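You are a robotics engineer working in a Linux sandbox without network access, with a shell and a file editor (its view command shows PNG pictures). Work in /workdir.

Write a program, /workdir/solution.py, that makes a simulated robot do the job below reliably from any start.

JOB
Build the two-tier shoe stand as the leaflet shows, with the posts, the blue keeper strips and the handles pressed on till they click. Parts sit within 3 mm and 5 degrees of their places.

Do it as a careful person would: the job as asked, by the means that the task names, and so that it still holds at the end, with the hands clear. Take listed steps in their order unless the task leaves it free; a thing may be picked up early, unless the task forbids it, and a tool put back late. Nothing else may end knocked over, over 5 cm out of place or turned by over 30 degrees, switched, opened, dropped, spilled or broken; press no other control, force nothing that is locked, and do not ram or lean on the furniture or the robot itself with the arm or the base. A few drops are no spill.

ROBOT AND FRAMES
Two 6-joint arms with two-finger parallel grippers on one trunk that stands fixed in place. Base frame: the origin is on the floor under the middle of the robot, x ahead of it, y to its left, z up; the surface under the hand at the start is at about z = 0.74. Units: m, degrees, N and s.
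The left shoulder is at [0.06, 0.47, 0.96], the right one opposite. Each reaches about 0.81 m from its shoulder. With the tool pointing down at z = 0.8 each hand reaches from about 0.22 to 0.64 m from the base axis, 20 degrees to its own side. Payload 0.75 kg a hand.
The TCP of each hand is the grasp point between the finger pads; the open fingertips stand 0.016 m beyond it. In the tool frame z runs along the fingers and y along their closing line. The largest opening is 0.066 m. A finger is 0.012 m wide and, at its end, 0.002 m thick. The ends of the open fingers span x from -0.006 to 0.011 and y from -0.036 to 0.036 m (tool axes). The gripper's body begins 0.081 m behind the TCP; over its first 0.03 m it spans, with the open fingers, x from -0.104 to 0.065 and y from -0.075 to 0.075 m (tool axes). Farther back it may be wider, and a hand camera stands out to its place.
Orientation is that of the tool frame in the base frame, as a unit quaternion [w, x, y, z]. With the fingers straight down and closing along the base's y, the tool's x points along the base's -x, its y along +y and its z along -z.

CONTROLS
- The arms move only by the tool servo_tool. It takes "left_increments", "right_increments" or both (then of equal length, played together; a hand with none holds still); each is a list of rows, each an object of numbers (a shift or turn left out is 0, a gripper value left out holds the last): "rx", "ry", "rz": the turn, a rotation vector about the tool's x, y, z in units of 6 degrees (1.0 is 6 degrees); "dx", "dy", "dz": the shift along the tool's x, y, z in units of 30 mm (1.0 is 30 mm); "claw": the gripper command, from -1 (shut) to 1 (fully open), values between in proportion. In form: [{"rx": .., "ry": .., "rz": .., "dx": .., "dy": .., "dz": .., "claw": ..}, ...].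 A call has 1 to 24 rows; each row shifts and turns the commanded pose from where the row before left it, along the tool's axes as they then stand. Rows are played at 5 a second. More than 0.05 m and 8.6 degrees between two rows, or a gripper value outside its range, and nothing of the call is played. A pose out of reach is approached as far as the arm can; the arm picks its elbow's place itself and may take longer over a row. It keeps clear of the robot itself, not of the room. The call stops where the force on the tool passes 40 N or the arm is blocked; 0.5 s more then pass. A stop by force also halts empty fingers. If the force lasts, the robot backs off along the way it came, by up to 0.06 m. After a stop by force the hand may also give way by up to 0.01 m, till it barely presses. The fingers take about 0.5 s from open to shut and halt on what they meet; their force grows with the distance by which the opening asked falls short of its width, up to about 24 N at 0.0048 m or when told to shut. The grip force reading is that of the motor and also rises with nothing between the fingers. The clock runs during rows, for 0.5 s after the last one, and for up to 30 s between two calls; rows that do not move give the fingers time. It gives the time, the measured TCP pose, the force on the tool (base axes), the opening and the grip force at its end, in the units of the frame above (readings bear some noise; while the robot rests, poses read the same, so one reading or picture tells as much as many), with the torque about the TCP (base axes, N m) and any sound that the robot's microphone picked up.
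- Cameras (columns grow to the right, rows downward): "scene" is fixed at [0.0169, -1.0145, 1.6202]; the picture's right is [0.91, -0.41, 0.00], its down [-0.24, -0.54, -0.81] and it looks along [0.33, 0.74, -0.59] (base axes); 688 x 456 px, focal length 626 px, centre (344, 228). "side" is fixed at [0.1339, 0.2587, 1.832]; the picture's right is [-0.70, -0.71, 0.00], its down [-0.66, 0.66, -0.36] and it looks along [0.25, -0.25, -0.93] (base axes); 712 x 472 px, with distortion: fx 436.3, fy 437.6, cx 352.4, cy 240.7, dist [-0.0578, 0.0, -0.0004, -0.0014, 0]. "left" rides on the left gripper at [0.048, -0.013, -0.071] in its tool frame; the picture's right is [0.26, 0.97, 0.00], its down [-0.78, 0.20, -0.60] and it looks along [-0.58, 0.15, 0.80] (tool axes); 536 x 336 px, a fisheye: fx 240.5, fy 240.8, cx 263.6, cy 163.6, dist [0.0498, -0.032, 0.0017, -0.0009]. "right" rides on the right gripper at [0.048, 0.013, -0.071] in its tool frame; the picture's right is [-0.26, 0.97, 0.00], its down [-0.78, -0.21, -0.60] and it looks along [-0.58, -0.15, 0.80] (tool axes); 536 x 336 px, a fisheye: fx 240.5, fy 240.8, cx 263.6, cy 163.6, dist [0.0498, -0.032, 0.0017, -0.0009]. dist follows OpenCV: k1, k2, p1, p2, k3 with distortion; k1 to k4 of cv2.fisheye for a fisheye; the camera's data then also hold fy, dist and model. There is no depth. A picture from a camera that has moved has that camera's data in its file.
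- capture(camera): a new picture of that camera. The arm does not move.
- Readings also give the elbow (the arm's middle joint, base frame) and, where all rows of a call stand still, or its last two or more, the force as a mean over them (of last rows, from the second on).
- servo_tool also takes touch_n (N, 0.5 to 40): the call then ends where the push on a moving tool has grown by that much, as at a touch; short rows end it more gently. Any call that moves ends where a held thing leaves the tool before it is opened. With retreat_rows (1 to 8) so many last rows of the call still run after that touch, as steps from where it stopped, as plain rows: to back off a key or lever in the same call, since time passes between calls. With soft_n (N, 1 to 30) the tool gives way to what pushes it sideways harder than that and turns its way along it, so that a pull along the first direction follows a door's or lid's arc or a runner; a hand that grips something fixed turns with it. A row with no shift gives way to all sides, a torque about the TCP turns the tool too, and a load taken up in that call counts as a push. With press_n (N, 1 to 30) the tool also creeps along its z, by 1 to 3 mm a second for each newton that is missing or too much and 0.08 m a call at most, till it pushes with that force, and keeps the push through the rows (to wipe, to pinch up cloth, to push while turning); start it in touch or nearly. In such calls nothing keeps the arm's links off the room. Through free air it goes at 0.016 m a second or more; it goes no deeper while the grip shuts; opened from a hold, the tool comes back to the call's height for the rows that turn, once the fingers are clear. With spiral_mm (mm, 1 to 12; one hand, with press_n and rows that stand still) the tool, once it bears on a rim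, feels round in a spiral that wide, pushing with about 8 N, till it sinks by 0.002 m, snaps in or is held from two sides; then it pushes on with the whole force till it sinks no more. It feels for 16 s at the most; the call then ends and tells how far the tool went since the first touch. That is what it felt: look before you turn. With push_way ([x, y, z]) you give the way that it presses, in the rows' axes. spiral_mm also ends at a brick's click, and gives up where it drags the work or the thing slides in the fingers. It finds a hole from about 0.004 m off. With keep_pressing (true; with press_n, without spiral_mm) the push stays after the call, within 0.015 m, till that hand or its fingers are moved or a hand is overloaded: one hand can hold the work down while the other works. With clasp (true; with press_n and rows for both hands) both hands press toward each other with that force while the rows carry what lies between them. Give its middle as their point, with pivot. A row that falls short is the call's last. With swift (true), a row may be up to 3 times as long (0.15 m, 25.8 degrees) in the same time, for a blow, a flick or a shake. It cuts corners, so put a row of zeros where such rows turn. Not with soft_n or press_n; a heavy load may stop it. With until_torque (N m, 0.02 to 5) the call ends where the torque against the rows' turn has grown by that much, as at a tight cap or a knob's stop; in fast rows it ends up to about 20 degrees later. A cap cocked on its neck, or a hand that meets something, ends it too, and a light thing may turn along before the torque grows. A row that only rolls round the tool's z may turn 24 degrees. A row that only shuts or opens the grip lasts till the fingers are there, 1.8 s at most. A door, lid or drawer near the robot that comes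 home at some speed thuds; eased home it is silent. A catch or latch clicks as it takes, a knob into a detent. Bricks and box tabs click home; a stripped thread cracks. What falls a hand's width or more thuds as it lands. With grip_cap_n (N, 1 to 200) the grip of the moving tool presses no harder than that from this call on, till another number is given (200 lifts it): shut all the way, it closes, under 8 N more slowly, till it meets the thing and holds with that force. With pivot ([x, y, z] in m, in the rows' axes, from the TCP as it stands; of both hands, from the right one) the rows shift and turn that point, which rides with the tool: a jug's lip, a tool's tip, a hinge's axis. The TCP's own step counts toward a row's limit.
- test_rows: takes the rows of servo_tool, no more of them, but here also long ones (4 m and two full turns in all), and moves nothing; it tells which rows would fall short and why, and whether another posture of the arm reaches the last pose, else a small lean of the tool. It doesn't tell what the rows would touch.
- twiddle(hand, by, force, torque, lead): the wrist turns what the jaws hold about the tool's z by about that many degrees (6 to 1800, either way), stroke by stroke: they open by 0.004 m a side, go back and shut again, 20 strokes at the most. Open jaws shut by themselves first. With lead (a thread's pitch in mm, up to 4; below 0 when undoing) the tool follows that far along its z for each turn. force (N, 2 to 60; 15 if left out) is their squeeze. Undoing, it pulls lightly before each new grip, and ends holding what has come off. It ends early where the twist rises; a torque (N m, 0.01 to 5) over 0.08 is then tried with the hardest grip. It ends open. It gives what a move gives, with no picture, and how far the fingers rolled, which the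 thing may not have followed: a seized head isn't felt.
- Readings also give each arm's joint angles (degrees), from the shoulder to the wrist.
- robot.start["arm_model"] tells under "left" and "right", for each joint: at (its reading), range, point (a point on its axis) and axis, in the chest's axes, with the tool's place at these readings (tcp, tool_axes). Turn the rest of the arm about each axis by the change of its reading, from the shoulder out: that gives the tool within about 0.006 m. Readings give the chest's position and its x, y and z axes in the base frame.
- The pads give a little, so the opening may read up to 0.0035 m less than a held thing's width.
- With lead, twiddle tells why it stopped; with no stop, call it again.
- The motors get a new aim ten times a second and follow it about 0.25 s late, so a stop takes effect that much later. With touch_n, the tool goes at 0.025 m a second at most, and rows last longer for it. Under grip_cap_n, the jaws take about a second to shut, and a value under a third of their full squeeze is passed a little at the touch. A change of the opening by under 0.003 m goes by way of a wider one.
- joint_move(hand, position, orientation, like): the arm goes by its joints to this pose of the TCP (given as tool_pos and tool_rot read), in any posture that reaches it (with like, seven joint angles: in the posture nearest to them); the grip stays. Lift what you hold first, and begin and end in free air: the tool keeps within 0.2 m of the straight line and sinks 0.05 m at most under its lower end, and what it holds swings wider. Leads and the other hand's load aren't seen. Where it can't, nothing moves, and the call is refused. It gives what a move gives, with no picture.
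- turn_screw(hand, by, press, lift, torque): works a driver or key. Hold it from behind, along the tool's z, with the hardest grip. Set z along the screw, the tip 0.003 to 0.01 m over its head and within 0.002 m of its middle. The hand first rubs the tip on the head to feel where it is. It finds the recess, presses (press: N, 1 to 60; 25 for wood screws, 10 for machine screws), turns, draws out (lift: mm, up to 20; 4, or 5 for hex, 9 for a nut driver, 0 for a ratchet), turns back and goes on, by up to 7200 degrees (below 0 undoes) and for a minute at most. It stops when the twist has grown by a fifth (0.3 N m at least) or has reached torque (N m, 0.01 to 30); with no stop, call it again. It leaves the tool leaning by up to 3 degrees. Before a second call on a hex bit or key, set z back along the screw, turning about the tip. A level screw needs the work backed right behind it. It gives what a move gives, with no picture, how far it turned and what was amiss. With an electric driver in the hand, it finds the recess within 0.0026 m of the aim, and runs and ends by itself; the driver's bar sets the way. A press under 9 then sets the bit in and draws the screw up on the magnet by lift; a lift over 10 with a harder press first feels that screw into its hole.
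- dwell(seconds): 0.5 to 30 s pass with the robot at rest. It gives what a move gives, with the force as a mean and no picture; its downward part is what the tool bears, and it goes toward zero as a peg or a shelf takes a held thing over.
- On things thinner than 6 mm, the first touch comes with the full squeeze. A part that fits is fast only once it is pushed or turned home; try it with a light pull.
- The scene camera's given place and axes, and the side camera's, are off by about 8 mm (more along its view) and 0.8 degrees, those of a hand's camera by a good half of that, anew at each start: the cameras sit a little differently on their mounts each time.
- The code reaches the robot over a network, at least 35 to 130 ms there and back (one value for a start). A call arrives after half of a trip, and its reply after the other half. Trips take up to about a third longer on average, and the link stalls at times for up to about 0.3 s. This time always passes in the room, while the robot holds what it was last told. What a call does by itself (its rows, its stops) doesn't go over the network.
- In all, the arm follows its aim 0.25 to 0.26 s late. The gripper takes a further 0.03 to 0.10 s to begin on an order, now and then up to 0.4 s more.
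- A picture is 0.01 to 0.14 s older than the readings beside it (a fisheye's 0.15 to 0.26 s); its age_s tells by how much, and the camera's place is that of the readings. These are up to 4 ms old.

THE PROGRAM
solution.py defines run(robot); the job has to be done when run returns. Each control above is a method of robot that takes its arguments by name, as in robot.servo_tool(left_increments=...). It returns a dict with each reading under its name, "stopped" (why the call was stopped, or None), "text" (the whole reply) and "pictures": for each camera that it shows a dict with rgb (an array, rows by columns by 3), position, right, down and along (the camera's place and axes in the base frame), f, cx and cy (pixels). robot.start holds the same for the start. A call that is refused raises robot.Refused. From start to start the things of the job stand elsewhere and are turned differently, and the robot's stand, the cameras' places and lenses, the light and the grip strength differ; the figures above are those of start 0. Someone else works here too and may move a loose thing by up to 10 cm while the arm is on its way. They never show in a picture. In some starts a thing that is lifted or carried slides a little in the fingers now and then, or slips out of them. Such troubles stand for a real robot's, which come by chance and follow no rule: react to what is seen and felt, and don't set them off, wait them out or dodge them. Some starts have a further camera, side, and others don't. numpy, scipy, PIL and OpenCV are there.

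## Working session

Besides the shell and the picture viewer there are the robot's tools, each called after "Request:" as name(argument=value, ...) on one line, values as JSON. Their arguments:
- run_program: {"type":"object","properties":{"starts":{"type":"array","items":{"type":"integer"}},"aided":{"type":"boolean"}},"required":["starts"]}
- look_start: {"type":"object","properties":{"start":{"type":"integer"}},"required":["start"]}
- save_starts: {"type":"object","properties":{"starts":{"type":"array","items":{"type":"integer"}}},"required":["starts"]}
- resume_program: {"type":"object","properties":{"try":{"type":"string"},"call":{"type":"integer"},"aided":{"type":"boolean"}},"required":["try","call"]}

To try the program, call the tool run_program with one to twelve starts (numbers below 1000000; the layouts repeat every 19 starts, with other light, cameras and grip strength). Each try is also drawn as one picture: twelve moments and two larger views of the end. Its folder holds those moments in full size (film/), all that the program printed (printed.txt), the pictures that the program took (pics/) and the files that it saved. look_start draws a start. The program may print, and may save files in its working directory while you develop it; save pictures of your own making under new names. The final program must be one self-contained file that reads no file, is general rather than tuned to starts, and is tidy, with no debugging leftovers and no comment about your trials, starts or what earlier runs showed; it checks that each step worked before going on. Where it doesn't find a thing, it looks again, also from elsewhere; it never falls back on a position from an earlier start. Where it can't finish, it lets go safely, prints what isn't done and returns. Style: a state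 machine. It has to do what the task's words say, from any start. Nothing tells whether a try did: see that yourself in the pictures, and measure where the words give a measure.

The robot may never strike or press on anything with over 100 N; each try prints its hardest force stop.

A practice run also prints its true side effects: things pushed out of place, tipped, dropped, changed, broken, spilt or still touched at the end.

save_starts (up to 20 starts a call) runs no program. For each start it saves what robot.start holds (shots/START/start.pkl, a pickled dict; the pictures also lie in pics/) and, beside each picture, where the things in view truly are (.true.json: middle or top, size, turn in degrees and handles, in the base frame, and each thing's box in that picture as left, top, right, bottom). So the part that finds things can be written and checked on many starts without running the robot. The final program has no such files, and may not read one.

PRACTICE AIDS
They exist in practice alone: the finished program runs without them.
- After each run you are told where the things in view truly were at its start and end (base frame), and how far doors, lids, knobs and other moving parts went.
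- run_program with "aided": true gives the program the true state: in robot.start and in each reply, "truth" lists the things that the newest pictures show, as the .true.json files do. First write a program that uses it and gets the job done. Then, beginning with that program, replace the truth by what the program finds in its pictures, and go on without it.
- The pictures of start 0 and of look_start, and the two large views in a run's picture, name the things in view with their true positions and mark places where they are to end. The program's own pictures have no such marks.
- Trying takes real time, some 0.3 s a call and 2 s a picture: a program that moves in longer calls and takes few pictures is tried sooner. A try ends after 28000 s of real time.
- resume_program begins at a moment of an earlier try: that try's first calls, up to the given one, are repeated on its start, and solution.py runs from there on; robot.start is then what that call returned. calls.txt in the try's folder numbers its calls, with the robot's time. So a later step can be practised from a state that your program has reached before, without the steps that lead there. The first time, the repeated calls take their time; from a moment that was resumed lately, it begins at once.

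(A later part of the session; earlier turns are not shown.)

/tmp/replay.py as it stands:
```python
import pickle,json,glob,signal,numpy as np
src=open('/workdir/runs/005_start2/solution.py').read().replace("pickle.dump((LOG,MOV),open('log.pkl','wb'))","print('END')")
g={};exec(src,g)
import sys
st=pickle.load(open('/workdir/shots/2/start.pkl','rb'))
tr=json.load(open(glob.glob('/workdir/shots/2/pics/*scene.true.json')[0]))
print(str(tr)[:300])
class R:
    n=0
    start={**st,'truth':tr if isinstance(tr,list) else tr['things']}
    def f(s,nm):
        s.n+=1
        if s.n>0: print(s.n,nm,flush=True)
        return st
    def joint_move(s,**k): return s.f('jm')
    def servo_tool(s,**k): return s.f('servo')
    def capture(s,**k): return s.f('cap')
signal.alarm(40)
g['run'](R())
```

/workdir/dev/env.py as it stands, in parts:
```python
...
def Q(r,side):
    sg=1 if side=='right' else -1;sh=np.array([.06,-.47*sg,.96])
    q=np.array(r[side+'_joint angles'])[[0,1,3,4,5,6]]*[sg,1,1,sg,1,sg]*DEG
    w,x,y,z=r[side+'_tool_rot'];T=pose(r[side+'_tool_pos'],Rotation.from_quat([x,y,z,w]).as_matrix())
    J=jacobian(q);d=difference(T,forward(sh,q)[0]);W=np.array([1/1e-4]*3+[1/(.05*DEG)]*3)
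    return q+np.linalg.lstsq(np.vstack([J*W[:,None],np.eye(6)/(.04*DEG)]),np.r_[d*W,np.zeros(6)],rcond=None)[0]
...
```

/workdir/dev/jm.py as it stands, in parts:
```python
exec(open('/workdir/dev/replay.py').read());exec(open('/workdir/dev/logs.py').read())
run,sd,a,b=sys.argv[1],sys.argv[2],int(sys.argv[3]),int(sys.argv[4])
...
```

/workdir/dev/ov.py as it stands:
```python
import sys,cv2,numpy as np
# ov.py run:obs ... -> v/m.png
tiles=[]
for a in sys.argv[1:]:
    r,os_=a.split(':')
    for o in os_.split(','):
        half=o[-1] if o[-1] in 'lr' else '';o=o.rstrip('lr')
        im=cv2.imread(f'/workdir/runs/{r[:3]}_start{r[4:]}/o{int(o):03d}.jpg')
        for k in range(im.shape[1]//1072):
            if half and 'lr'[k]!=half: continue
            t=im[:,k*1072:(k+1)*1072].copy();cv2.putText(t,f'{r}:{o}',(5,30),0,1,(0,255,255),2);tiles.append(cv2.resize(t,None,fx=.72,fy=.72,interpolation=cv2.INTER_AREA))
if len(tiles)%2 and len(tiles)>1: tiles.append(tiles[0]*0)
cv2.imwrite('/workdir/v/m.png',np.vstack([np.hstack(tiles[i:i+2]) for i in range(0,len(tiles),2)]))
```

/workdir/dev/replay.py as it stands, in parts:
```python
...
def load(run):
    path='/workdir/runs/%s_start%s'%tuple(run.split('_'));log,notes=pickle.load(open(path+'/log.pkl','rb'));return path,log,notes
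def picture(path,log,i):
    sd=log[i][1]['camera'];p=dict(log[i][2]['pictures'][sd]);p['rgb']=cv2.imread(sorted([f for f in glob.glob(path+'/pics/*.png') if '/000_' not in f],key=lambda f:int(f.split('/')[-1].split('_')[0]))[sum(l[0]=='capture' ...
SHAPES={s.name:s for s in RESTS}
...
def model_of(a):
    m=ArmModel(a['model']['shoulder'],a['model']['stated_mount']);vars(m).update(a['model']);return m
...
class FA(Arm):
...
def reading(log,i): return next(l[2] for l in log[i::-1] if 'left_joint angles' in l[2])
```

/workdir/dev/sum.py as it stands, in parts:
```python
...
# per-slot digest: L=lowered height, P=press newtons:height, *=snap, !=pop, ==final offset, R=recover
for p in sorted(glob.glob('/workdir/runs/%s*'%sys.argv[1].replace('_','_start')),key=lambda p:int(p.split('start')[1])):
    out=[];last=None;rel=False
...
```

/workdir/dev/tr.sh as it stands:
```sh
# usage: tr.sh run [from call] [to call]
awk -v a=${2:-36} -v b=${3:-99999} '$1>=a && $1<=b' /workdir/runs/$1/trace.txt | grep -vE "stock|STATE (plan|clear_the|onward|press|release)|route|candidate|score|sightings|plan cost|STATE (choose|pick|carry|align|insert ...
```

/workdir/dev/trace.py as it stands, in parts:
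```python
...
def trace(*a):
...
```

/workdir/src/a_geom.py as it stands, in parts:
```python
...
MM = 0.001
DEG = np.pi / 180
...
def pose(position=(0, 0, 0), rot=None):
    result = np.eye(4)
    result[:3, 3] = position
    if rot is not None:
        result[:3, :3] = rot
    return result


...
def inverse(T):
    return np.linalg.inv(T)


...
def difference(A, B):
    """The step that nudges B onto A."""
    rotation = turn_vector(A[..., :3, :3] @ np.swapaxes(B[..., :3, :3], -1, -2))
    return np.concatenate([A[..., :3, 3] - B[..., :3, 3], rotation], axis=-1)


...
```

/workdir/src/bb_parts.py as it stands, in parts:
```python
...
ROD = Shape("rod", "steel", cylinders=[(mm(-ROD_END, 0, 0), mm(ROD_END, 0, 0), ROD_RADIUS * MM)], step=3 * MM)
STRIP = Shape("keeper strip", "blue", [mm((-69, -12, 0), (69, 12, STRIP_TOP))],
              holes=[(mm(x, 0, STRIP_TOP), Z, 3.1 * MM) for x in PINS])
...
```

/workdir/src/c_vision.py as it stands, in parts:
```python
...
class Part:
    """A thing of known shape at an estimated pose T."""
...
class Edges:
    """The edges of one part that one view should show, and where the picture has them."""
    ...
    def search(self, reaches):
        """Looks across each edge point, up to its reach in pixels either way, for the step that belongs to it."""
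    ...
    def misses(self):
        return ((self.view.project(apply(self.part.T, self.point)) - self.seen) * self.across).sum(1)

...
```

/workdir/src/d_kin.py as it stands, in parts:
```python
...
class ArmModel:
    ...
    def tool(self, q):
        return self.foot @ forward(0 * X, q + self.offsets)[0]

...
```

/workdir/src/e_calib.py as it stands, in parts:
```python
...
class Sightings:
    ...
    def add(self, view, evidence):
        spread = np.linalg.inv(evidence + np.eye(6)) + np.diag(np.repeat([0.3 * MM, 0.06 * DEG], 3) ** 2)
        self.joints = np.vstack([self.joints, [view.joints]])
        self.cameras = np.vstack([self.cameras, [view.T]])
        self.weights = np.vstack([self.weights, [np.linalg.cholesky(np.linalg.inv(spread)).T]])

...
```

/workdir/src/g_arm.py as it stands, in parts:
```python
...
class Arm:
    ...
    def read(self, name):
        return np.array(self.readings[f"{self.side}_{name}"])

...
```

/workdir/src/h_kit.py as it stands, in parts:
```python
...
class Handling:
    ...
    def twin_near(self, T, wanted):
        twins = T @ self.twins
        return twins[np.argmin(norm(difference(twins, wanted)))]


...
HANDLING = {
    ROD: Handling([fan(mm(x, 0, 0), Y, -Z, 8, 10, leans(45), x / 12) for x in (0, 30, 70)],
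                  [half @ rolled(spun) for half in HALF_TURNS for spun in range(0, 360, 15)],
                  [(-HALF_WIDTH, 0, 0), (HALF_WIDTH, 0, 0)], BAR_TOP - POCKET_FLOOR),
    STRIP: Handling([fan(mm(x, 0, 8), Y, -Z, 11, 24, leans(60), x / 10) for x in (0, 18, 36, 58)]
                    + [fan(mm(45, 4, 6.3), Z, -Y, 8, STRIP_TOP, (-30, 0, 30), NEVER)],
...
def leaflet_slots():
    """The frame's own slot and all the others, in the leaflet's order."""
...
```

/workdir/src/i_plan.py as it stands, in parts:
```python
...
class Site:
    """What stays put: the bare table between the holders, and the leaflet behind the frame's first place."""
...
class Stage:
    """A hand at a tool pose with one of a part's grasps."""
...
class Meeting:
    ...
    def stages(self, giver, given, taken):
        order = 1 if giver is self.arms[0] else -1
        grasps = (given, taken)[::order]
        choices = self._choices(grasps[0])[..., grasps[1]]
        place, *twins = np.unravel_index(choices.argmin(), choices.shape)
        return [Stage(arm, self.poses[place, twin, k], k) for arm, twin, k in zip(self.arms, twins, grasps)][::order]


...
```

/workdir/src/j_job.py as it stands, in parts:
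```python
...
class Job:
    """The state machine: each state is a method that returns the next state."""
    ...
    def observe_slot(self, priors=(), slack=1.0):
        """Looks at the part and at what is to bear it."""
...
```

```bash
cd /workdir; python3 dev/ov.py 010_61:55,57,20; python3 - <<'E'
import pickle
log,notes=pickle.load(open('/workdir/runs/010_start61/log.pkl','rb'))
for i in (165,166,167,168,169,172,211,212): print(i,log[i][0],[l for l in log[i][2]['text'].split('\n') if not any(k in l for k in('tool_','joint','elbow','chest','moment','right_'))])
E
```

```text
165 servo_tool ['time_s: 288.0', 'left_contact_force: [0.4, -0.8, 5.2]', 'left_grip_width: 0.0229', 'left_finger_force: 33.1']
166 servo_tool ['time_s: 289.2', 'left_contact_force: [-3.8, 4.1, 11.8]', 'left_grip_width: 0.0229', 'left_finger_force: 33.4']
167 servo_tool ['time_s: 290.4', 'left_contact_force: [8.0, -11.7, 15.4]', 'left_grip_width: 0.0229', 'left_finger_force: 33.4']
168 servo_tool ['time_s: 291.6', 'left_contact_force: [1.1, -1.9, 18.2]', 'left_grip_width: 0.0229', 'left_finger_force: 33.2']
169 servo_tool ['time_s: 292.8', 'left_contact_force: [5.2, -5.1, 22.1]', 'left_grip_width: 0.0229', 'left_finger_force: 32.9']
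172 servo_tool ['time_s: 295.3', 'left_contact_force: [1.7, -3.7, -5.4]', 'left_grip_width: 0.0229', 'left_finger_force: 33.5']
211 servo_tool ['time_s: 370.0', 'left_contact_force: [4.3, -5.4, 9.6]', 'left_grip_width: 0.0229', 'left_finger_force: 33.1']
212 servo_tool ['time_s: 371.2', 'left_contact_force: [8.0, -11.5, 14.4]', 'left_grip_width: 0.0229', 'left_finger_force: 33.4', 'heard: snap']
```

View /workdir/v/m.png

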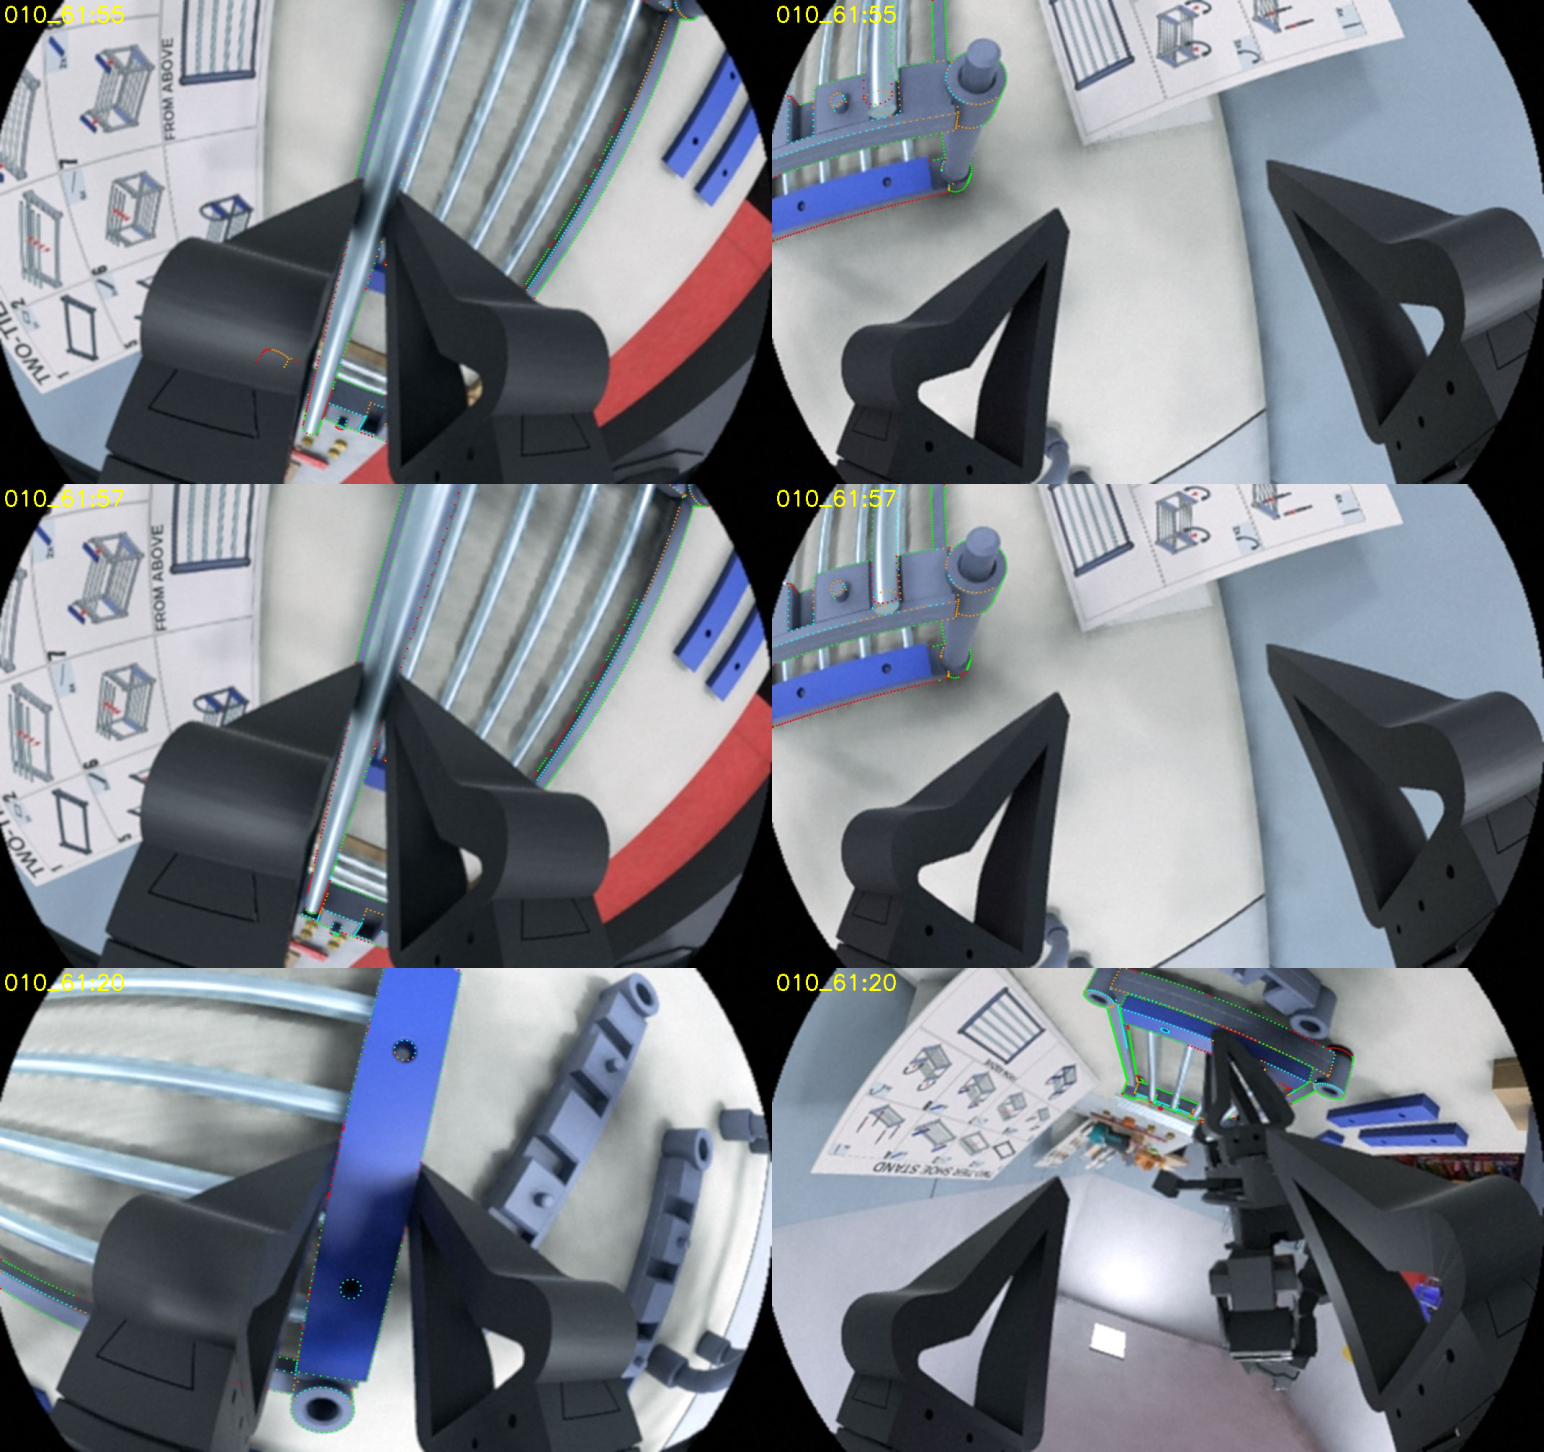

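```bash
cd /workdir; export OMP_NUM_THREADS=1 OPENBLAS_NUM_THREADS=1; V=1 sh dev/tr.sh 010_start61 158 217 400 | grep obs; cat > /tmp/a.py <<'E'
exec(open('/workdir/dev/replay.py').read())
slots={s.name:s for s in leaflet_slots()}
for run in sorted(glob.glob('/workdir/runs/009*')+glob.glob('/workdir/runs/010*')):
    log,notes=pickle.load(open(run+'/log.pkl','rb'))
    for k,n in enumerate(notes):
        if n[1]=='press' and 'strip' in n[2]['slot']:
            s=n[2];nx=notes[k+1]
            sd=[i for i in (0,1) if s['arms'][i]['load'] is not None][0];a=s['arms'][sd];m=model_of(a);side=['left','right'][sd]
            seat=s['parts'][0][1]@slots[s['slot']].place
            out=[]
            for i in range(n[0]-1,nx[0]):
                if 'time_s' not in log[i][2] or log[i][0]=='capture': continue
                T=m.tool(Q(log[i][2],side))@inverse(a['grasp']);st=HANDLING[STRIP].twin_near(seat,T)
                d=difference(inverse(st)@T,pose())/np.repeat([MM,DEG],3)
                out.append(' '.join('%.1f'%x for x in d)+' F%.0f'%log[i][2][side+'_contact_force'][2]+('*' if 'snap' in log[i][2]['text'] else ''))
            print(run[-2:],n[0],' | '.join(out))
E
python3 /tmp/a.py
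```

```text
 161 284 obs 18 frame 80:0.64,241:0.73 strip 101:0.94,92:0.89 | frame 0.3 -0.4 0.0 -0.0 -0.0 0.0 | strip -0.3 -0.1 0.9 -0.1 -0.1 0.1 | view 0.0 0.1 -1.3 0.1 0.0 0.1 | view -0.1 -0.0 -0.5 0.1 -0.0 -0.0
 164 286 obs 19 frame 81:0.92,206:0.63 strip 93:0.89,94:0.90 | frame 0.0 -0.2 0.0 -0.0 -0.0 -0.0 | strip -0.0 -0.0 0.0 -0.0 -0.1 0.0 | view 0.2 0.0 -1.1 0.2 -0.0 0.1 | view -0.2 0.0 -0.6 0.1 -0.0 -0.1
 171 293 obs 20 frame 75:0.59,229:0.85 strip 102:0.90,88:0.92 | frame 0.3 0.1 0.0 -0.0 0.0 -0.0 | strip 0.1 0.0 0.0 -0.0 0.0 0.0 | view -0.0 -0.0 -1.0 0.1 0.0 0.1 | view -0.0 -0.0 -0.4 0.1 -0.1 -0.0
 206 365 obs 21 frame 83:0.82,256:0.77 strip 98:0.92,66:0.73 | frame -0.0 -0.7 0.0 -0.0 0.0 -0.0 | strip -0.1 0.0 -0.0 0.2 -0.1 0.1 | view 0.0 0.1 -1.1 0.1 0.0 0.1 | view -0.0 0.1 -0.7 0.2 -0.1 -0.1
 209 367 obs 22 frame 81:0.89,202:0.76 strip 97:0.90,69:0.74 | frame 0.1 -0.4 0.0 -0.0 0.0 -0.0 | strip -0.1 0.0 -0.1 0.1 -0.1 -0.0 | view 0.2 0.1 -1.2 0.1 0.0 0.1 | view -0.2 -0.0 -0.5 0.2 -0.1 -0.1
 217 376 obs 23 frame 48:0.43,314:0.84 strip 118:1.00,103:0.81 | frame -0.3 0.0 0.0 -0.0 0.0 0.1 | strip -0.1 -0.1 -0.1 0.3 -0.1 -0.1 | view 0.5 -0.0 -0.6 0.0 -0.0 0.1 | view -0.4 0.0 -0.3 0.1 -0.1 -0.0
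57 238 -0.5 -0.1 0.9 0.1 0.1 0.0 F5 | -0.5 -0.1 -0.3 -0.0 -0.1 0.0 F11*
57 265 0.4 0.1 0.8 -0.0 -0.0 -0.1 F5 | 0.6 -0.1 -0.5 0.0 0.0 -0.1 F13*
58 173 0.3 -0.1 0.2 0.1 0.1 0.1 F5*
58 197 0.3 -0.2 0.4 0.2 0.0 0.2 F4 | 0.1 -0.0 -0.9 -0.1 -0.1 0.2 F13*
61 166 -0.1 -0.4 1.2 -0.1 0.1 0.0 F5 | -0.6 -0.1 0.1 0.0 0.3 0.1 F12 | -0.6 -0.1 0.1 0.0 0.3 0.0 F15 | -0.6 -0.2 0.1 0.1 0.4 -0.0 F18 | -0.6 -0.2 -0.0 0.2 0.4 0.0 F22
61 211 -0.3 -0.3 1.2 0.0 0.2 -0.2 F5 | -0.0 -0.5 0.1 -0.0 0.3 0.0 F10 | -0.0 -0.5 0.0 -0.1 0.3 -0.0 F14*
61 235 -0.6 0.0 0.9 -0.1 -0.2 -0.1 F5 | -0.5 -0.4 -0.0 -0.0 -0.1 0.0 F14*
61 769 0.1 0.1 0.4 -0.1 0.0 0.2 F5 | -0.4 -0.0 -1.0 -0.2 0.3 -0.0 F13*
61 796 0.3 -0.0 1.1 0.0 -0.1 -0.2 F4 | 0.0 0.3 -0.4 0.1 -0.1 -0.2 F9*
69 162 -1.0 -0.1 0.7 -0.2 -0.1 -0.1 F3*
69 185 0.5 -0.7 0.1 0.1 -0.2 -0.1 F11*
69 474 -0.2 -0.1 0.0 -0.1 0.1 -0.3 F14*
69 499 -0.4 0.5 -0.1 -0.3 0.0 -0.1 F12*
73 211 0.4 0.5 0.1 -0.0 -0.2 0.0 F4*
73 233 0.3 -0.3 0.7 0.0 -0.3 -0.2 F5 | -0.0 -0.2 -0.3 0.0 -0.2 -0.2 F11*
73 767 0.1 0.1 0.1 -0.1 -0.1 -0.1 F6 | 0.0 0.4 -0.9 -0.0 -0.0 -0.1 F11*
73 796 -0.3 0.1 -1.6 -0.4 -0.3 -0.3 F10*
74 171 0.4 0.1 0.8 0.1 0.0 0.2 F5 | 0.1 0.3 -0.1 0.2 0.1 0.2 F12*
74 194 -0.1 -0.1 1.0 -0.1 -0.2 0.1 F2 | -0.1 -0.4 -0.7 -0.1 -0.1 0.1 F14*
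```

```bash
cd /workdir; export OMP_NUM_THREADS=1 OPENBLAS_NUM_THREADS=1; cat > /tmp/a.py <<'E'
import glob,pickle,re
for run in sorted(glob.glob('/workdir/runs/00[5-9]*')+glob.glob('/workdir/runs/010*')):
    try: log,notes=pickle.load(open(run+'/log.pkl','rb'))
    except Exception as e: continue
    grips=sum(1 for l in log if l[0]=='servo_tool' and any(r.get('claw',1)<-0.99 for k,v in l[1].items() if k.endswith('increments') for r in v))
    ev=[(i,l[2]['time_s'],l[2]['stopped'][:50]) for i,l in enumerate(log) if l[2].get('stopped') and 'left the' in l[2]['stopped']]
    th=[(i,re.findall('heard: (.*)',l[2].get('text',''))) for i,l in enumerate(log) if 'thud' in l[2].get('text','')]
    big=[]
    try:
      for l in open(run+'/trace.txt'):
        if ' obs ' in l:
            seg=l.split('|')[1:]
            parts=[s.split() for s in seg if 'view' not in s]
            if len(parts)>1 and max(abs(float(x)) for x in parts[-1][1:])>3: big.append(l.split()[0]+':'+' '.join(parts[-1]))
    except Exception: pass
    print(run.split('/')[-1],'grips',grips,ev,th,big[:4],[l.strip()[9:] for l in open(run+'/printed.txt') if 'moved' in l][:3])
E
python3 /tmp/a.py
```

```text
005_start10 grips 0 [] [] [] []
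005_start13 grips 0 [] [] [] []
007_start2 grips 0 [] [] [] []
007_start43 grips 0 [] [] [] []
008_start22 grips 0 [] [] [] []
008_start23 grips 0 [] [] [] []
008_start25 grips 0 [] [] [] []
008_start28 grips 0 [] [] [] []
008_start30 grips 0 [] [] [] []
008_start34 grips 0 [] [] [] []
009_start40 grips 6 [] [] [] []
009_start42 grips 5 [] [] ['91:post -13.0 1.3 0.1 0.6 6.0 0.0', '144:post -7.6 4.1 -0.1 2.0 3.7 0.0'] ['the post has been moved']
009_start45 grips 6 [] [] [] []
009_start46 grips 6 [] [] ['273:strip -1.2 4.6 -1.5 0.1 -0.4 0.2', '302:strip -0.4 0.0 0.5 -0.1 3.3 -0.0', '307:strip 0.7 -3.9 -1.4 0.0 -0.2 -0.2'] []
009_start47 grips 6 [] [] [] []
009_start48 grips 4 [] [] ['78:post -4.1 2.3 1.1 1.1 1.7 0.0', '107:post -4.1 -2.9 1.6 -1.4 2.0 -0.0', '179:post -6.6 -6.6 0.2 -3.3 3.3 0.1'] []
009_start51 grips 5 [] [] ['106:post -5.1 4.4 -0.1 2.6 3.5 -0.0', '134:post -12.4 0.9 -0.1 0.6 5.2 -0.2'] ['the post has been moved']
009_start52 grips 4 [] [] ['100:post -4.9 3.0 0.2 1.9 3.4 0.0', '147:post -11.0 -3.2 -0.4 -1.6 5.4 0.1'] ['the post has been moved', 'the post has been moved']
010_start57 grips 18 [] [] [] []
010_start58 grips 16 [] [] [] []
010_start61 grips 22 [] [] ['324:post -0.0 6.7 1.0 4.5 -0.2 -0.2', '791:strip 0.3 0.0 -5.2 -0.1 0.5 0.0'] []
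010_start62 grips 4 [] [] [] []
010_start69 grips 22 [] [] [] []
010_start73 grips 22 [] [] ['794:strip -0.3 0.0 0.3 0.5 3.2 0.5'] ['the rod has been moved']
010_start74 grips 13 [] [] [] []
010_start75 grips 5 [(59, 110.9, 'stopped in row 7 (left hand): the held thing left '), (133, 240.9, 'stopped in row 18 (left hand): the held thing left')] [] [] []
```

```bash
cd /workdir; export OMP_NUM_THREADS=1 OPENBLAS_NUM_THREADS=1; sh dev/tr.sh 010_start75 36 135 170 | grep -vE "pegs|obs .* frame"; python3 - <<'E'
import pickle
log,notes=pickle.load(open('/workdir/runs/010_start75/log.pkl','rb'))
for i in (57,58,59,131,132,133): print(i,log[i][0],[l for l in log[i][2]['text'].split('\n') if not any(k in l for k in('tool_rot','joint','elbow','chest','moment','right_'))])
E
grep -h "width" runs/010*/trace.txt | awk '$4<0.0105{print $4}' | sort | uniq -c
```

```text
 52 78 SLOT lower rod 1
 52 78 stages l(-0,1 l15^) l(-0,1 l33^)
 55 104 obs 1 rod 138:0.93
 57 108 reached [0.8 -0.2 0.3]
 58 109 width 0.0089 [0.9 0.1 0.2]
 59 111 STATE recover
 62 116 STATE look_again
 77 140 known 21
 77 140 SLOT lower rod 1
 77 140 stages l(-0,1 l15^) l(-0,1 l33^)
 80 148 obs 2 rod 128:0.85
 82 151 reached [-0.2 0.5 -0.]
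 83 152 width 0.0089 [-0.5 0.3 -0.4]
 94 170 lowered [-0. 0.8 -1.] [-9.2 7.5 3.9]
 99 175 SLOT lower rod 2
 99 175 stages l(-0,1 l21v) l(-0,1 l33v)
 104 189 obs 6 rod 129:0.88
 106 193 reached [-0.1 -0. 0.5]
 107 194 width 0.0086 [-0.2 0.1 0.2]
 120 218 lowered [-0.4 -0.5 0.9] [-5.3 4.4 3.2]
 125 222 SLOT lower rod 3
 125 222 stages l(-0,1 l15^) l(-0,1 l21^)
 128 230 obs 10 rod 135:0.90
 130 233 reached [0.3 -0.3 0.1]
 131 235 width 0.0089 [0.2 -0.6 0.1]
 133 241 STATE recover
57 servo_tool ['time_s: 107.5', 'left_tool_pos: [0.478, 0.2509, 0.7625]', 'left_contact_force: [2.0, -1.6, 2.6]', 'left_grip_width: 0.0238', 'left_finger_force: 0.1']
58 servo_tool ['time_s: 108.7', 'left_tool_pos: [0.4781, 0.2512, 0.7624]', 'left_contact_force: [2.9, 0.6, -0.1]', 'left_mean force: [1.72, -0.62, 0.0]', 'left_grip_width: 0.0089', 'left_finger_force: 23.1']
59 servo_tool ['time_s: 110.9', 'left_tool_pos: [0.4791, 0.2501, 0.8093]', 'left_contact_force: [0.3, -0.1, 0.2]', 'left_grip_width: 0.0', 'left_finger_force: 18.4', 'stopped in row 7 (left hand): the held thing left the tool; the commanded pose is now the measured one']
131 servo_tool ['time_s: 234.6', 'left_tool_pos: [0.477, 0.3129, 0.7628]', 'left_contact_force: [3.1, -1.3, 0.4]', 'left_mean force: [2.19, -0.48, -0.21]', 'left_grip_width: 0.0089', 'left_finger_force: 23.1']
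132 servo_tool ['time_s: 236.7', 'left_tool_pos: [0.4786, 0.3124, 0.8088]', 'left_contact_force: [1.5, 0.2, -5.5]', 'left_grip_width: 0.0089', 'left_finger_force: 23.4']
133 servo_tool ['time_s: 240.9', 'left_tool_pos: [0.5198, 0.0838, 0.8715]', 'left_contact_force: [5.5, -3.5, -0.1]', 'left_grip_width: 0.0', 'left_finger_force: 17.9', 'stopped in row 18 (left hand): the held thing left the tool; the commanded pose is now the measured one']
      2 0.0083
      5 0.0084
     16 0.0086
     20 0.0087
      1 0.0088
      8 0.0089
```

```bash
cd /workdir; grep -h " obs " runs/010_start62/trace.txt | cut -d'|' -f1 | sed -n '5,20p'; grep -h " obs " runs/010_start57/trace.txt | cut -d'|' -f1 | sed -n '5,10p';  grep -h " obs " runs/010_start73/trace.txt | cut -d'|' -f1 | grep rod | awk '$1<70 || ($1>610 && $1<680)'; python3 dev/ov.py 010_62:15 010_57:6 010_73:2
```

```text
  77  140 obs 5 rod 143:0.93 
  88  160 obs 6 frame 166:0.77,68:0.88 rod 20:0.50,5:0.26 
 110  195 obs 7 frame 174:0.75,399:0.88 rod 36:0.84,106:0.85 
 113  197 obs 8 frame 135:0.74,394:0.87 rod 40:0.93,107:0.82 
 121  206 obs 9 frame 243:0.89,431:0.83 rod 123:0.88,149:0.85 
 124  214 obs 10 rod 140:0.92 
 137  239 obs 11 frame 152:0.69,228:0.86 rod 32:0.76,91:0.63 
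 140  241 obs 12 frame 145:0.76,290:0.89 rod 38:0.95,114:0.73 
 146  248 obs 13 frame 222:0.78,354:0.84 rod 125:0.89,158:0.85 
 149  255 obs 14 rod 141:0.93 
 159  273 obs 15 frame 144:0.75,392:0.83 rod 29:0.36,24:0.89 
 162  275 obs 16 frame 190:0.74,387:0.86 rod 26:0.32,14:0.50 
 188  323 obs 17 frame 140:0.76,390:0.85 rod 27:0.34,18:0.86 
 214  370 obs 18 frame 137:0.80,374:0.82 rod 30:0.37,8:0.35 
 240  417 obs 19 frame 137:0.79,397:0.84 rod 25:0.31,23:0.92 
 243  419 obs 20 frame 179:0.70,392:0.86 rod 28:0.34,15:0.56 
  80  150 obs 5 rod 135:0.93 
  93  177 obs 6 frame 126:0.95,158:0.95 rod 18:0.37,6:0.30 
 116  212 obs 7 frame 105:0.96,147:0.94 rod 25:0.58,10:0.49 
 119  213 obs 8 frame 109:0.87,139:0.90 rod 38:0.45,6:0.26 
 142  248 obs 9 frame 107:0.99,147:0.94 rod 22:0.47,5:0.26 
 165  282 obs 10 frame 108:0.96,157:0.96 rod 22:0.48,10:0.49 
  55  100 obs 1 rod 153:0.93 
  66  120 obs 2 frame 51:0.85,74:0.82 rod 56:0.62,28:0.88 
  69  121 obs 3 frame 84:0.91,83:0.82 rod 44:0.43,14:0.44 
 614 1102 obs 62 frame 91:0.97,331:0.96 bar 129:0.75,84:0.85 bar 0:0.00,132:0.93 rod 76:0.53,113:0.83 
 618 1112 obs 63 rod 49:0.32 
 636 1143 obs 64 rod 144:0.95 
 650 1171 obs 65 frame 224:0.91,242:0.88 bar 0:0.00,59:0.89 bar 29:0.97,62:0.89 rod 60:0.71,111:0.82 
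 653 1172 obs 66 frame 222:0.90,243:0.88 bar 0:0.00,57:0.88 bar 21:1.00,62:0.85 rod 69:0.64,108:0.78 
 659 1179 obs 67 frame 375:0.97,255:0.91 bar 0:0.00,50:0.64 bar 144:0.96,143:0.88 rod 95:0.66,144:0.87 
 663 1188 obs 68 rod 136:0.91 
 675 1210 obs 69 frame 228:0.93,129:0.71 bar 17:0.65,81:0.68 bar 0:0.00,0:0.00 rod 49:0.86,9:0.50 
 678 1212 obs 70 frame 225:0.94,128:0.70 bar 26:0.89,79:0.66 bar 0:0.00,0:0.00 rod 15:0.37,7:0.31 
```

View /workdir/v/m.png

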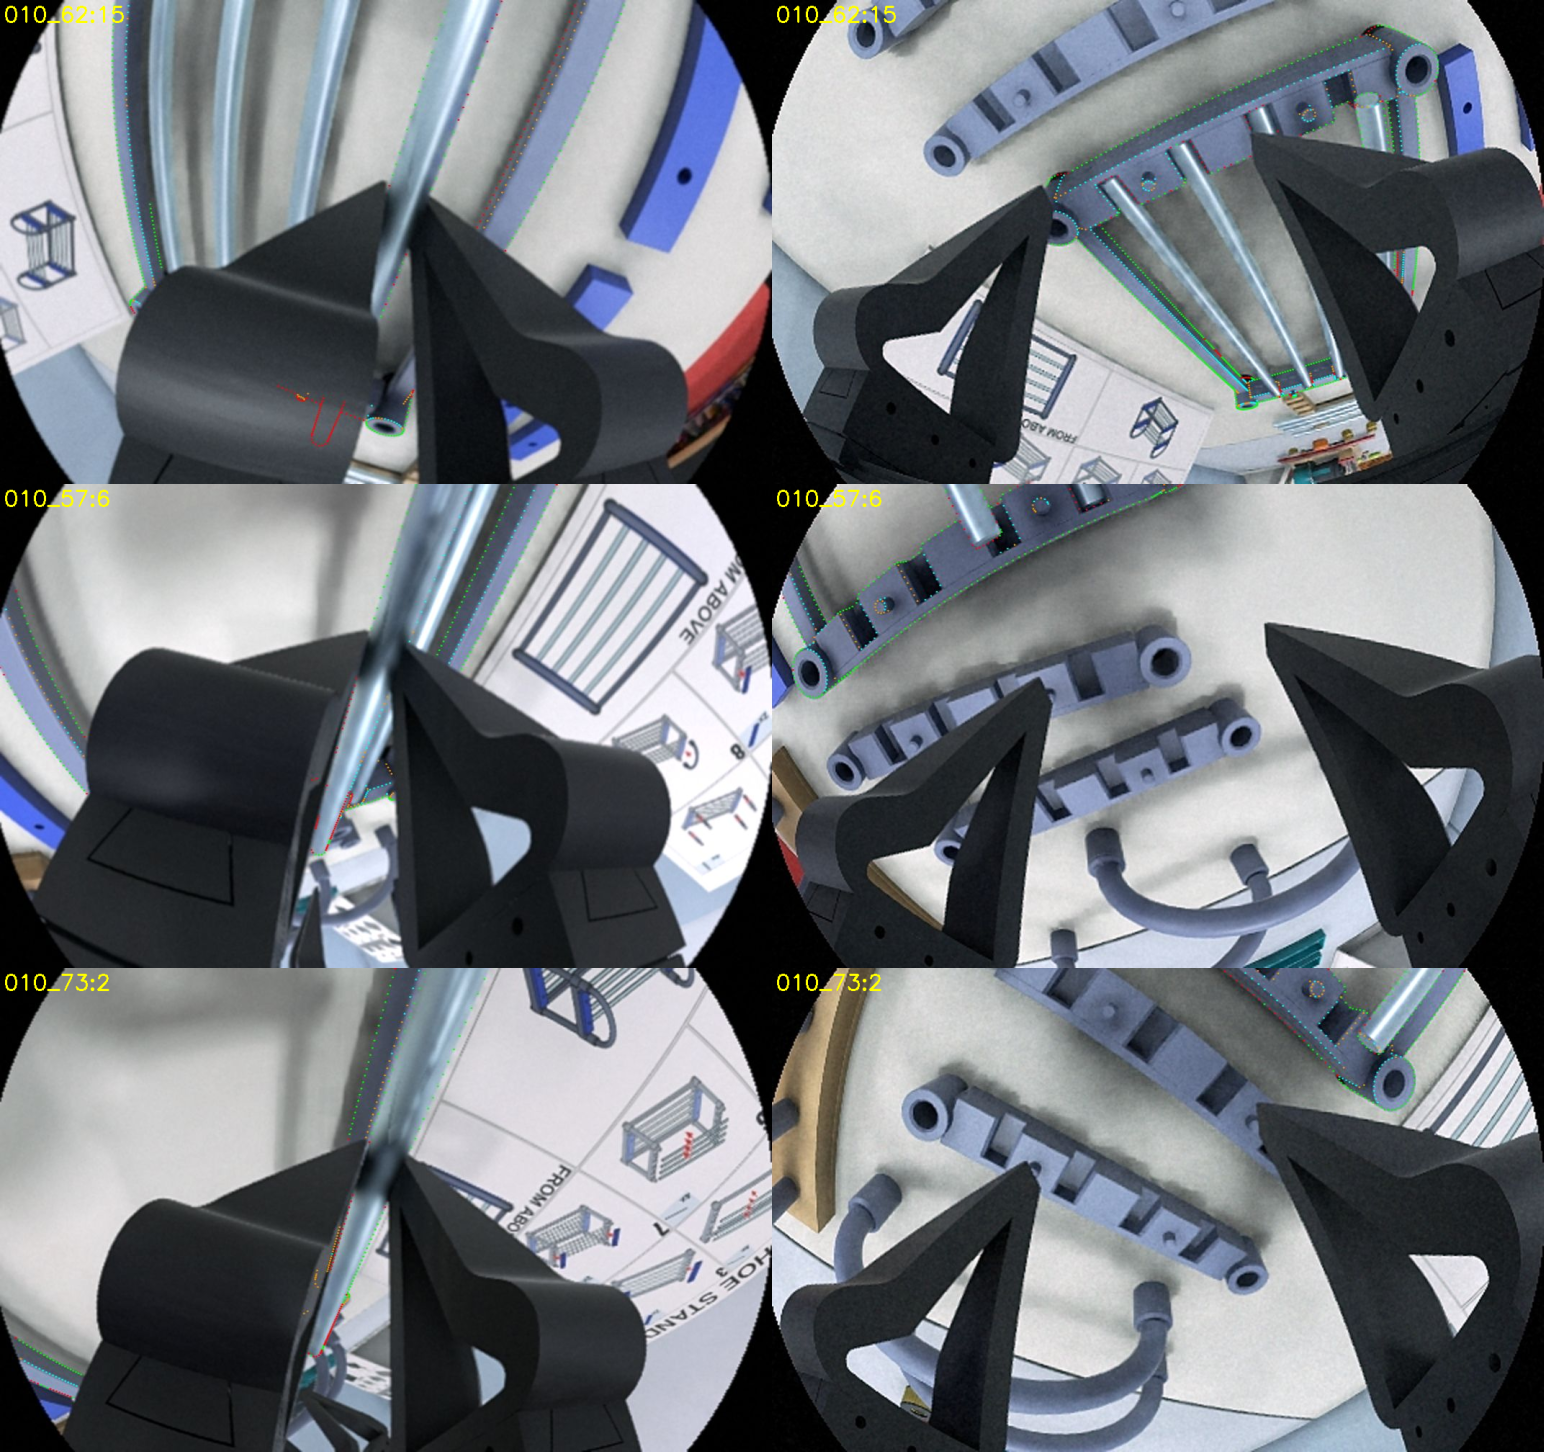

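```bash
cd /workdir; export OMP_NUM_THREADS=1 OPENBLAS_NUM_THREADS=1; cp -r src src_010; cat dev/mock.py; cat > dev/rejob.py <<'E'
exec(open('/workdir/dev/replay.py').read())
class RA(FA):
    """arm that replays recorded pictures"""
    def joints(s): return Q(reading(s.log,s.at[0]),s.side)
    def _note(s,r):
        if s.load: s.load.T=s.T@inverse(s.grasp)
    def read(s,name): return np.array(reading(s.log,s.at[0])[s.side+'_'+name])
    @property
    def robot(s): return s
    def capture(s,camera):
        i=next(k for k in range(s.at[0]+1,len(s.log)) if s.log[k][0]=='capture');s.at[0]=i
        sd,p=picture(s.path,s.log,i);assert sd==camera;return {'pictures':{sd:p}}
def job_at(path,log,note):
    s=note[2];j=Job.__new__(Job);j.parts=[Part(SHAPES[n],T.copy()) for n,T in s['parts']];j.frame=j.parts[0];j.slots=leaflet_slots()
    for sl,(n,k) in zip(j.slots,s['slots']): sl.part=None if k is None else j.parts[k]
    j.slot=next((sl for sl in j.slots if sl.name==s['slot']),None);j.part=None if s['part'] is None else j.parts[s['part']];at=[note[0]-1]
    j.arms=[RA(sd,a,j.parts) for sd,a in zip(('left','right'),s['arms'])]
    for a,d in zip(j.arms,s['arms']): a.path,a.log,a.at,a.table_colour=path,log,at,d['colour']
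    j.stages=[Stage(j.arms[sd=='right'],T,g) for sd,T,g in s['stages']]
    j.held=next((Stage(a,a.T,j.stages[0].grasp if j.stages else 0) for a in j.arms if a.load),None)
    j.site=Site.__new__(Site);j.site.T=s['site'];j.sounds=[]
    return j
RUNS=lambda pre:[p.split('/')[-1].replace('start','') for p in sorted(glob.glob('/workdir/runs/%s*'%pre.replace('_','_start')))]
E
cat > /tmp/a.py <<'E'
exec(open('/workdir/dev/rejob.py').read())
trace=lambda*a:None
tiles=[]
for run in RUNS('010'):
    path,log,notes=load(run);seen=set()
    for n in notes:
        if n[1]=='align' and 'rod' in n[2]['slot'] and n[2]['slot'] not in seen:
            seen.add(n[2]['slot']);j=job_at(path,log,n);got=[]
            def trace(*a):
                if a[0]=='observed': got.append(a)
            try: j.observe_slot()
            except Setback: pass
            fit,views=got[0][1:];rod=j.part;out=[]
            for v in views:
                m=[]
                for s in range(-8,9):
                    t=Part(ROD,rod.T@pose(s*MM*X));e=Edges(v,t,[p for p in j.parts if p is not rod]+[t])
                    if not len(e.point): m.append(0);continue
                    e.search(np.full(len(e.point),1.5));m.append((np.sqrt(e.trust)*np.exp(-e.misses()**2))[abs(e.point[:,0])>.161].sum())
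                out.append(''.join('0123456789ABCDEFGHIJKLMNOP'[int(x+.5)] for x in m))
            print(run,n[0],n[2]['slot'],*[o[:8]+' '+o[8]+' '+o[9:]+'  ' for o in out])
E
python3 /tmp/a.py
```

```text
"""Kinematic dry run with perfect vision: python3 dev/mock.py world..."""
import sys,pickle,glob,os,time,io
for f in sorted(glob.glob('/workdir/src/*.py')): exec(compile(open(f).read(),f,'exec'))
os.makedirs('/tmp/m'+sys.argv[1],exist_ok=True);os.chdir('/tmp/m'+sys.argv[1]);exec(open('/workdir/dev/trace.py').read())
_,SN=pickle.load(open('/workdir/runs/008_start22/log.pkl','rb'))
class R:
    Refused=KeyError
    def __init__(s,st):
        s.start=pickle.load(open(f'/workdir/shots/{st}/start.pkl','rb'));s.rd=dict(s.start);s.T={};s.n=0;s.calls=0
        for sd in ('left','right'): s.T[sd]=pose(s.rd[sd+'_tool_pos'],Rotation.from_quat(np.roll(s.rd[sd+'_tool_rot'],-1)).as_matrix())
    def rep(s):
        s.calls+=1
        for sd,sg in (('left',1),('right',-1)):
            T=s.T[sd];q=backward(np.array([.06,.47*sg,.96]),T)
            if (q<JOINT_LOW-6*DEG).any() or (q>JOINT_HIGH+6*DEG).any(): print('range',sd,np.round(q/DEG))
            s.rd.update({sd+'_tool_pos':T[:3,3].tolist(),sd+'_tool_rot':np.roll(Rotation.from_matrix(T[:3,:3]).as_quat(),1).tolist(),sd+'_joint angles':np.insert(q/DEG*np.where([1,0,0,1,0,1],-sg,1),2,0).tolist()})
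        return {**s.rd,'stopped':None,'text':'heard: snap'}
    def servo_tool(s,**k):
        for sd in s.T:
            for r in k.get(sd+'_increments',[]):
                d=np.array([r.get('d'+c,0) for c in 'xyz'])*.03;w=np.array([r.get('r'+c,0) for c in 'xyz'])*6*DEG
                assert norm(d)<.05 and norm(w)<8.6*DEG;s.T[sd]=s.T[sd]@pose(d,turn(w));s.n+=1
                if 'claw' in r: s.rd[sd+'_grip_width']=(r['claw']+1)/2*OPEN or WIDTH[0]
        return s.rep()
    def joint_move(s,hand,position,orientation):
        s.T[hand]=pose(position,Rotation.from_quat(np.roll(orientation,-1)).as_matrix());return s.rep()
    def dwell(s,seconds): return s.rep()
    def capture(s,camera): return s.start
def joint_lag(q,way): return np.zeros(6)
WIDTH=[0];_take=Job.take
def take(self,stage): WIDTH[0]=self.handling.widths[stage.grasp];_take(self,stage);WIDTH[0]=0
Job.take=take
class F:
    def support(s,*a): return 999,1.
Job.observe=lambda *a,**k:F()
def survey(self):
    SH={s.name:s for s in RESTS};self.parts=[Part(SH[n],T) for n,T in WORLD];self.frame=self.slots[0].part=[p for p in self.parts if p.shape is FRAME][0];self.site=Site(self.frame,self.parts,cKDTree([p.T[:2,3] for p in self.parts if p.shape is POST]).query(TABLE_GRID[...,:2])[0]<.04)
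    for a in self.arms:
        a.learn_camera([View(n[2]) for n in SN if n[0]==a.side]);a.sweep([a.posture(*SURVEY_POSES[-1])])
    return self.choose
Job.survey=survey
Job.look_again=lambda s:s.finish
_plan=Job.plan
def plan(self):
    try: r=_plan(self)
    except Setback: why(self);raise
    if self.slots.index(self.slot)<int(os.environ.get('FROM',0)):
        p=self.stages[0].part;p.T=self.slot.seat(self.frame);self.slot.part=p;return self.choose
    return r
Job.plan=plan
def why(j):
    h=HANDLING[j.slot.shape];room=j.room()
    for p in j.loose(j.slot.shape)+[Part(j.slot.shape,j.slot.seat(j.frame))]:
      for arm in j.arms:
        out=[]
        for G in h.all_grasps.reshape(-1,4,4):
            T=p.T@G;r=[]
            for P,o in ((T,h.opening),(shifted(T,LIFT*Z),h.opening),(shifted(T,STAND_OFF*Z),OPEN),(backed(T),OPEN)):
                q=arm.model.joints(P)
                if not within_range(q): r.append((-99,0));continue
                d=room.clearances(arm.spheres(q,o));k=d.argmin();r.append((round(d[k]/MM),int(k)))
            out.append((min(r[0][0],r[1][0],max(r[2][0],r[3][0])),f"x{apply(G,(PAD_X,0,.007))[0]/MM:.0f} l{np.degrees(np.arcsin(G[0,2])):.0f}{'v' if T[2,0]<0 else '^'}",r))
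        print(arm.side,np.round((inverse(j.frame.T)@p.T)[:3,3]/MM),[o for o in sorted(out)[::-1][:2] if o[0]>-99])
_route=plan_route
def plan_route(arm,goal,clearance):
    r=_route(arm,goal,clearance)
    if r is None:
        e=np.array([arm.joints(),goal]);print('no route',arm.side,np.round(e/DEG).tolist(),np.round(clearance(e)/MM,1),np.round(apply(inverse(JOB.frame.T),arm.model.tool(e)[:,:3,3])/MM).tolist())
        for T in arm.model.tool(e):
            q=arm.model.joints(np.array([shifted(T,Z*k) for k in np.arange(0,.27,.02)]));print('  up',np.round(clearance(q)/MM),JOB.room().clearances(arm.bulk(q)).argmin(1),within_range(q)*1)
    return r
for st in sys.argv[1:]:
    WORLD=pickle.load(open(f'/workdir/dev/world{st}.pkl','rb'))[1];t0=time.time()
    r=R(0);run(r);print(st,'rows',r.n,'calls',r.calls,'cpu %.0f'%(time.time()-t0),flush=True)
010_57 65 lower rod 1 00000000 0 00000000   00000001 1 01000000  
010_57 92 lower rod 2 10112334 4 32211000   00000000 1 01000000  
010_57 185 lower rod 3 00000000 0 00000000   10000000 4 00000000  
010_57 207 lower rod 4 10000000 0 00000000   04000000 3 00000000  
010_57 516 upper rod 1 00000000 0 00000000   00010001 6 31112111  
010_57 542 upper rod 2 00000000 0 00000000   21100135 6 42122222  
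010_57 568 upper rod 3 11000000 0 00000000   11112225 4 22111111  
010_57 594 upper rod 4 00000000 0 00000000   11101124 6 32211132  
010_58 66 lower rod 1 22233333 3 32211110   22212120 3 30011000  
010_58 91 lower rod 2 00000000 0 00000000   32321224 8 31111110  
010_58 114 lower rod 3 00000000 0 00000000   65333345 6 42111131  
010_58 139 lower rod 4 33222233 4 44432222   23334434 A 32422112  
010_58 396 upper rod 1 00000000 0 00000000   11112113 6 10101100  
010_58 418 upper rod 2 00000000 0 00000000   22110453 3 21332222  
010_58 445 upper rod 3 00000000 0 00000000   21121213 5 21102100  
010_61 65 lower rod 1 32211111 2 22321110   22222222 2 23421010  
010_61 89 lower rod 2 00000011 1 11111000   12222112 4 21111000  
010_61 112 lower rod 3 22332111 2 34321111   22222112 4 34311112  
010_61 135 lower rod 4 32122333 3 22211111   22343444 9 63343332  
010_61 463 upper rod 1 22333222 2 23222111   10034100 0 10000000  
010_61 667 upper rod 2 01111222 2 22221111   11112112 7 22221211  
010_61 691 upper rod 3 00111111 0 00000000   00000101 7 20011222  
010_61 735 upper rod 4 00111234 5 54322222   11221236 8 53322222  
010_62 64 lower rod 1 00000000 0 00000000   11000014 6 31232223  
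010_62 87 lower rod 2 00000000 0 00000000   10201222 3 32122411  
010_62 136 lower rod 3 00000000 0 00000000   12233444 B 45433211  
010_62 158 lower rod 4 00000000 0 00000000   00010011 6 21001111  
010_69 64 lower rod 1 00000000 0 00000000   11010001 3 10110000  
010_69 84 lower rod 2 00000000 0 00000000   00000003 3 01101212  
010_69 106 lower rod 3 00000000 0 00000000   00000111 4 11111011  
010_69 130 lower rod 4 00000000 0 00000000   22222232 2 22222222  
010_69 375 upper rod 1 00000000 0 00000000   12221123 4 31000010  
010_69 400 upper rod 2 00000000 0 00000000   22212223 5 20011000  
010_69 422 upper rod 3 00000000 0 00000000   00001001 6 21002101  
010_69 444 upper rod 4 11222111 1 11111111   00000001 6 11011111  
010_73 65 lower rod 1 01112221 1 11100000   00000111 3 20020000  
010_73 123 lower rod 2 01112334 5 54433222   33334944 5 44322211  
010_73 151 lower rod 3 00000000 0 00000000   10120210 3 10000001  
010_73 178 lower rod 4 00000000 0 00000000   34556678 C 54333232  
010_73 604 upper rod 1 00000000 0 00111111   23334744 4 42211110  
010_73 649 upper rod 2 00000000 0 00000000   32233335 8 64675555  
010_73 674 upper rod 3 10000011 1 11111111   00000011 2 20212133  
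010_73 735 upper rod 4 00000000 0 00000000   00000100 7 21122000  
010_74 65 lower rod 1 00000000 0 00000000   33335568 A 86555544  
010_74 92 lower rod 2 00000000 0 00000000   00000011 2 10011000  
010_74 113 lower rod 3 00000000 0 00000000   10001111 4 12000000  
010_74 134 lower rod 4 00000000 0 00000000   00000001 0 00011111  
010_75 89 lower rod 1 00000000 0 00000000   33222124 5 53222222  
010_75 115 lower rod 2 00000000 0 00000000   00000001 4 11000001  
010_75 163 lower rod 3 00000000 0 00000000   00000111 5 10010111  
```

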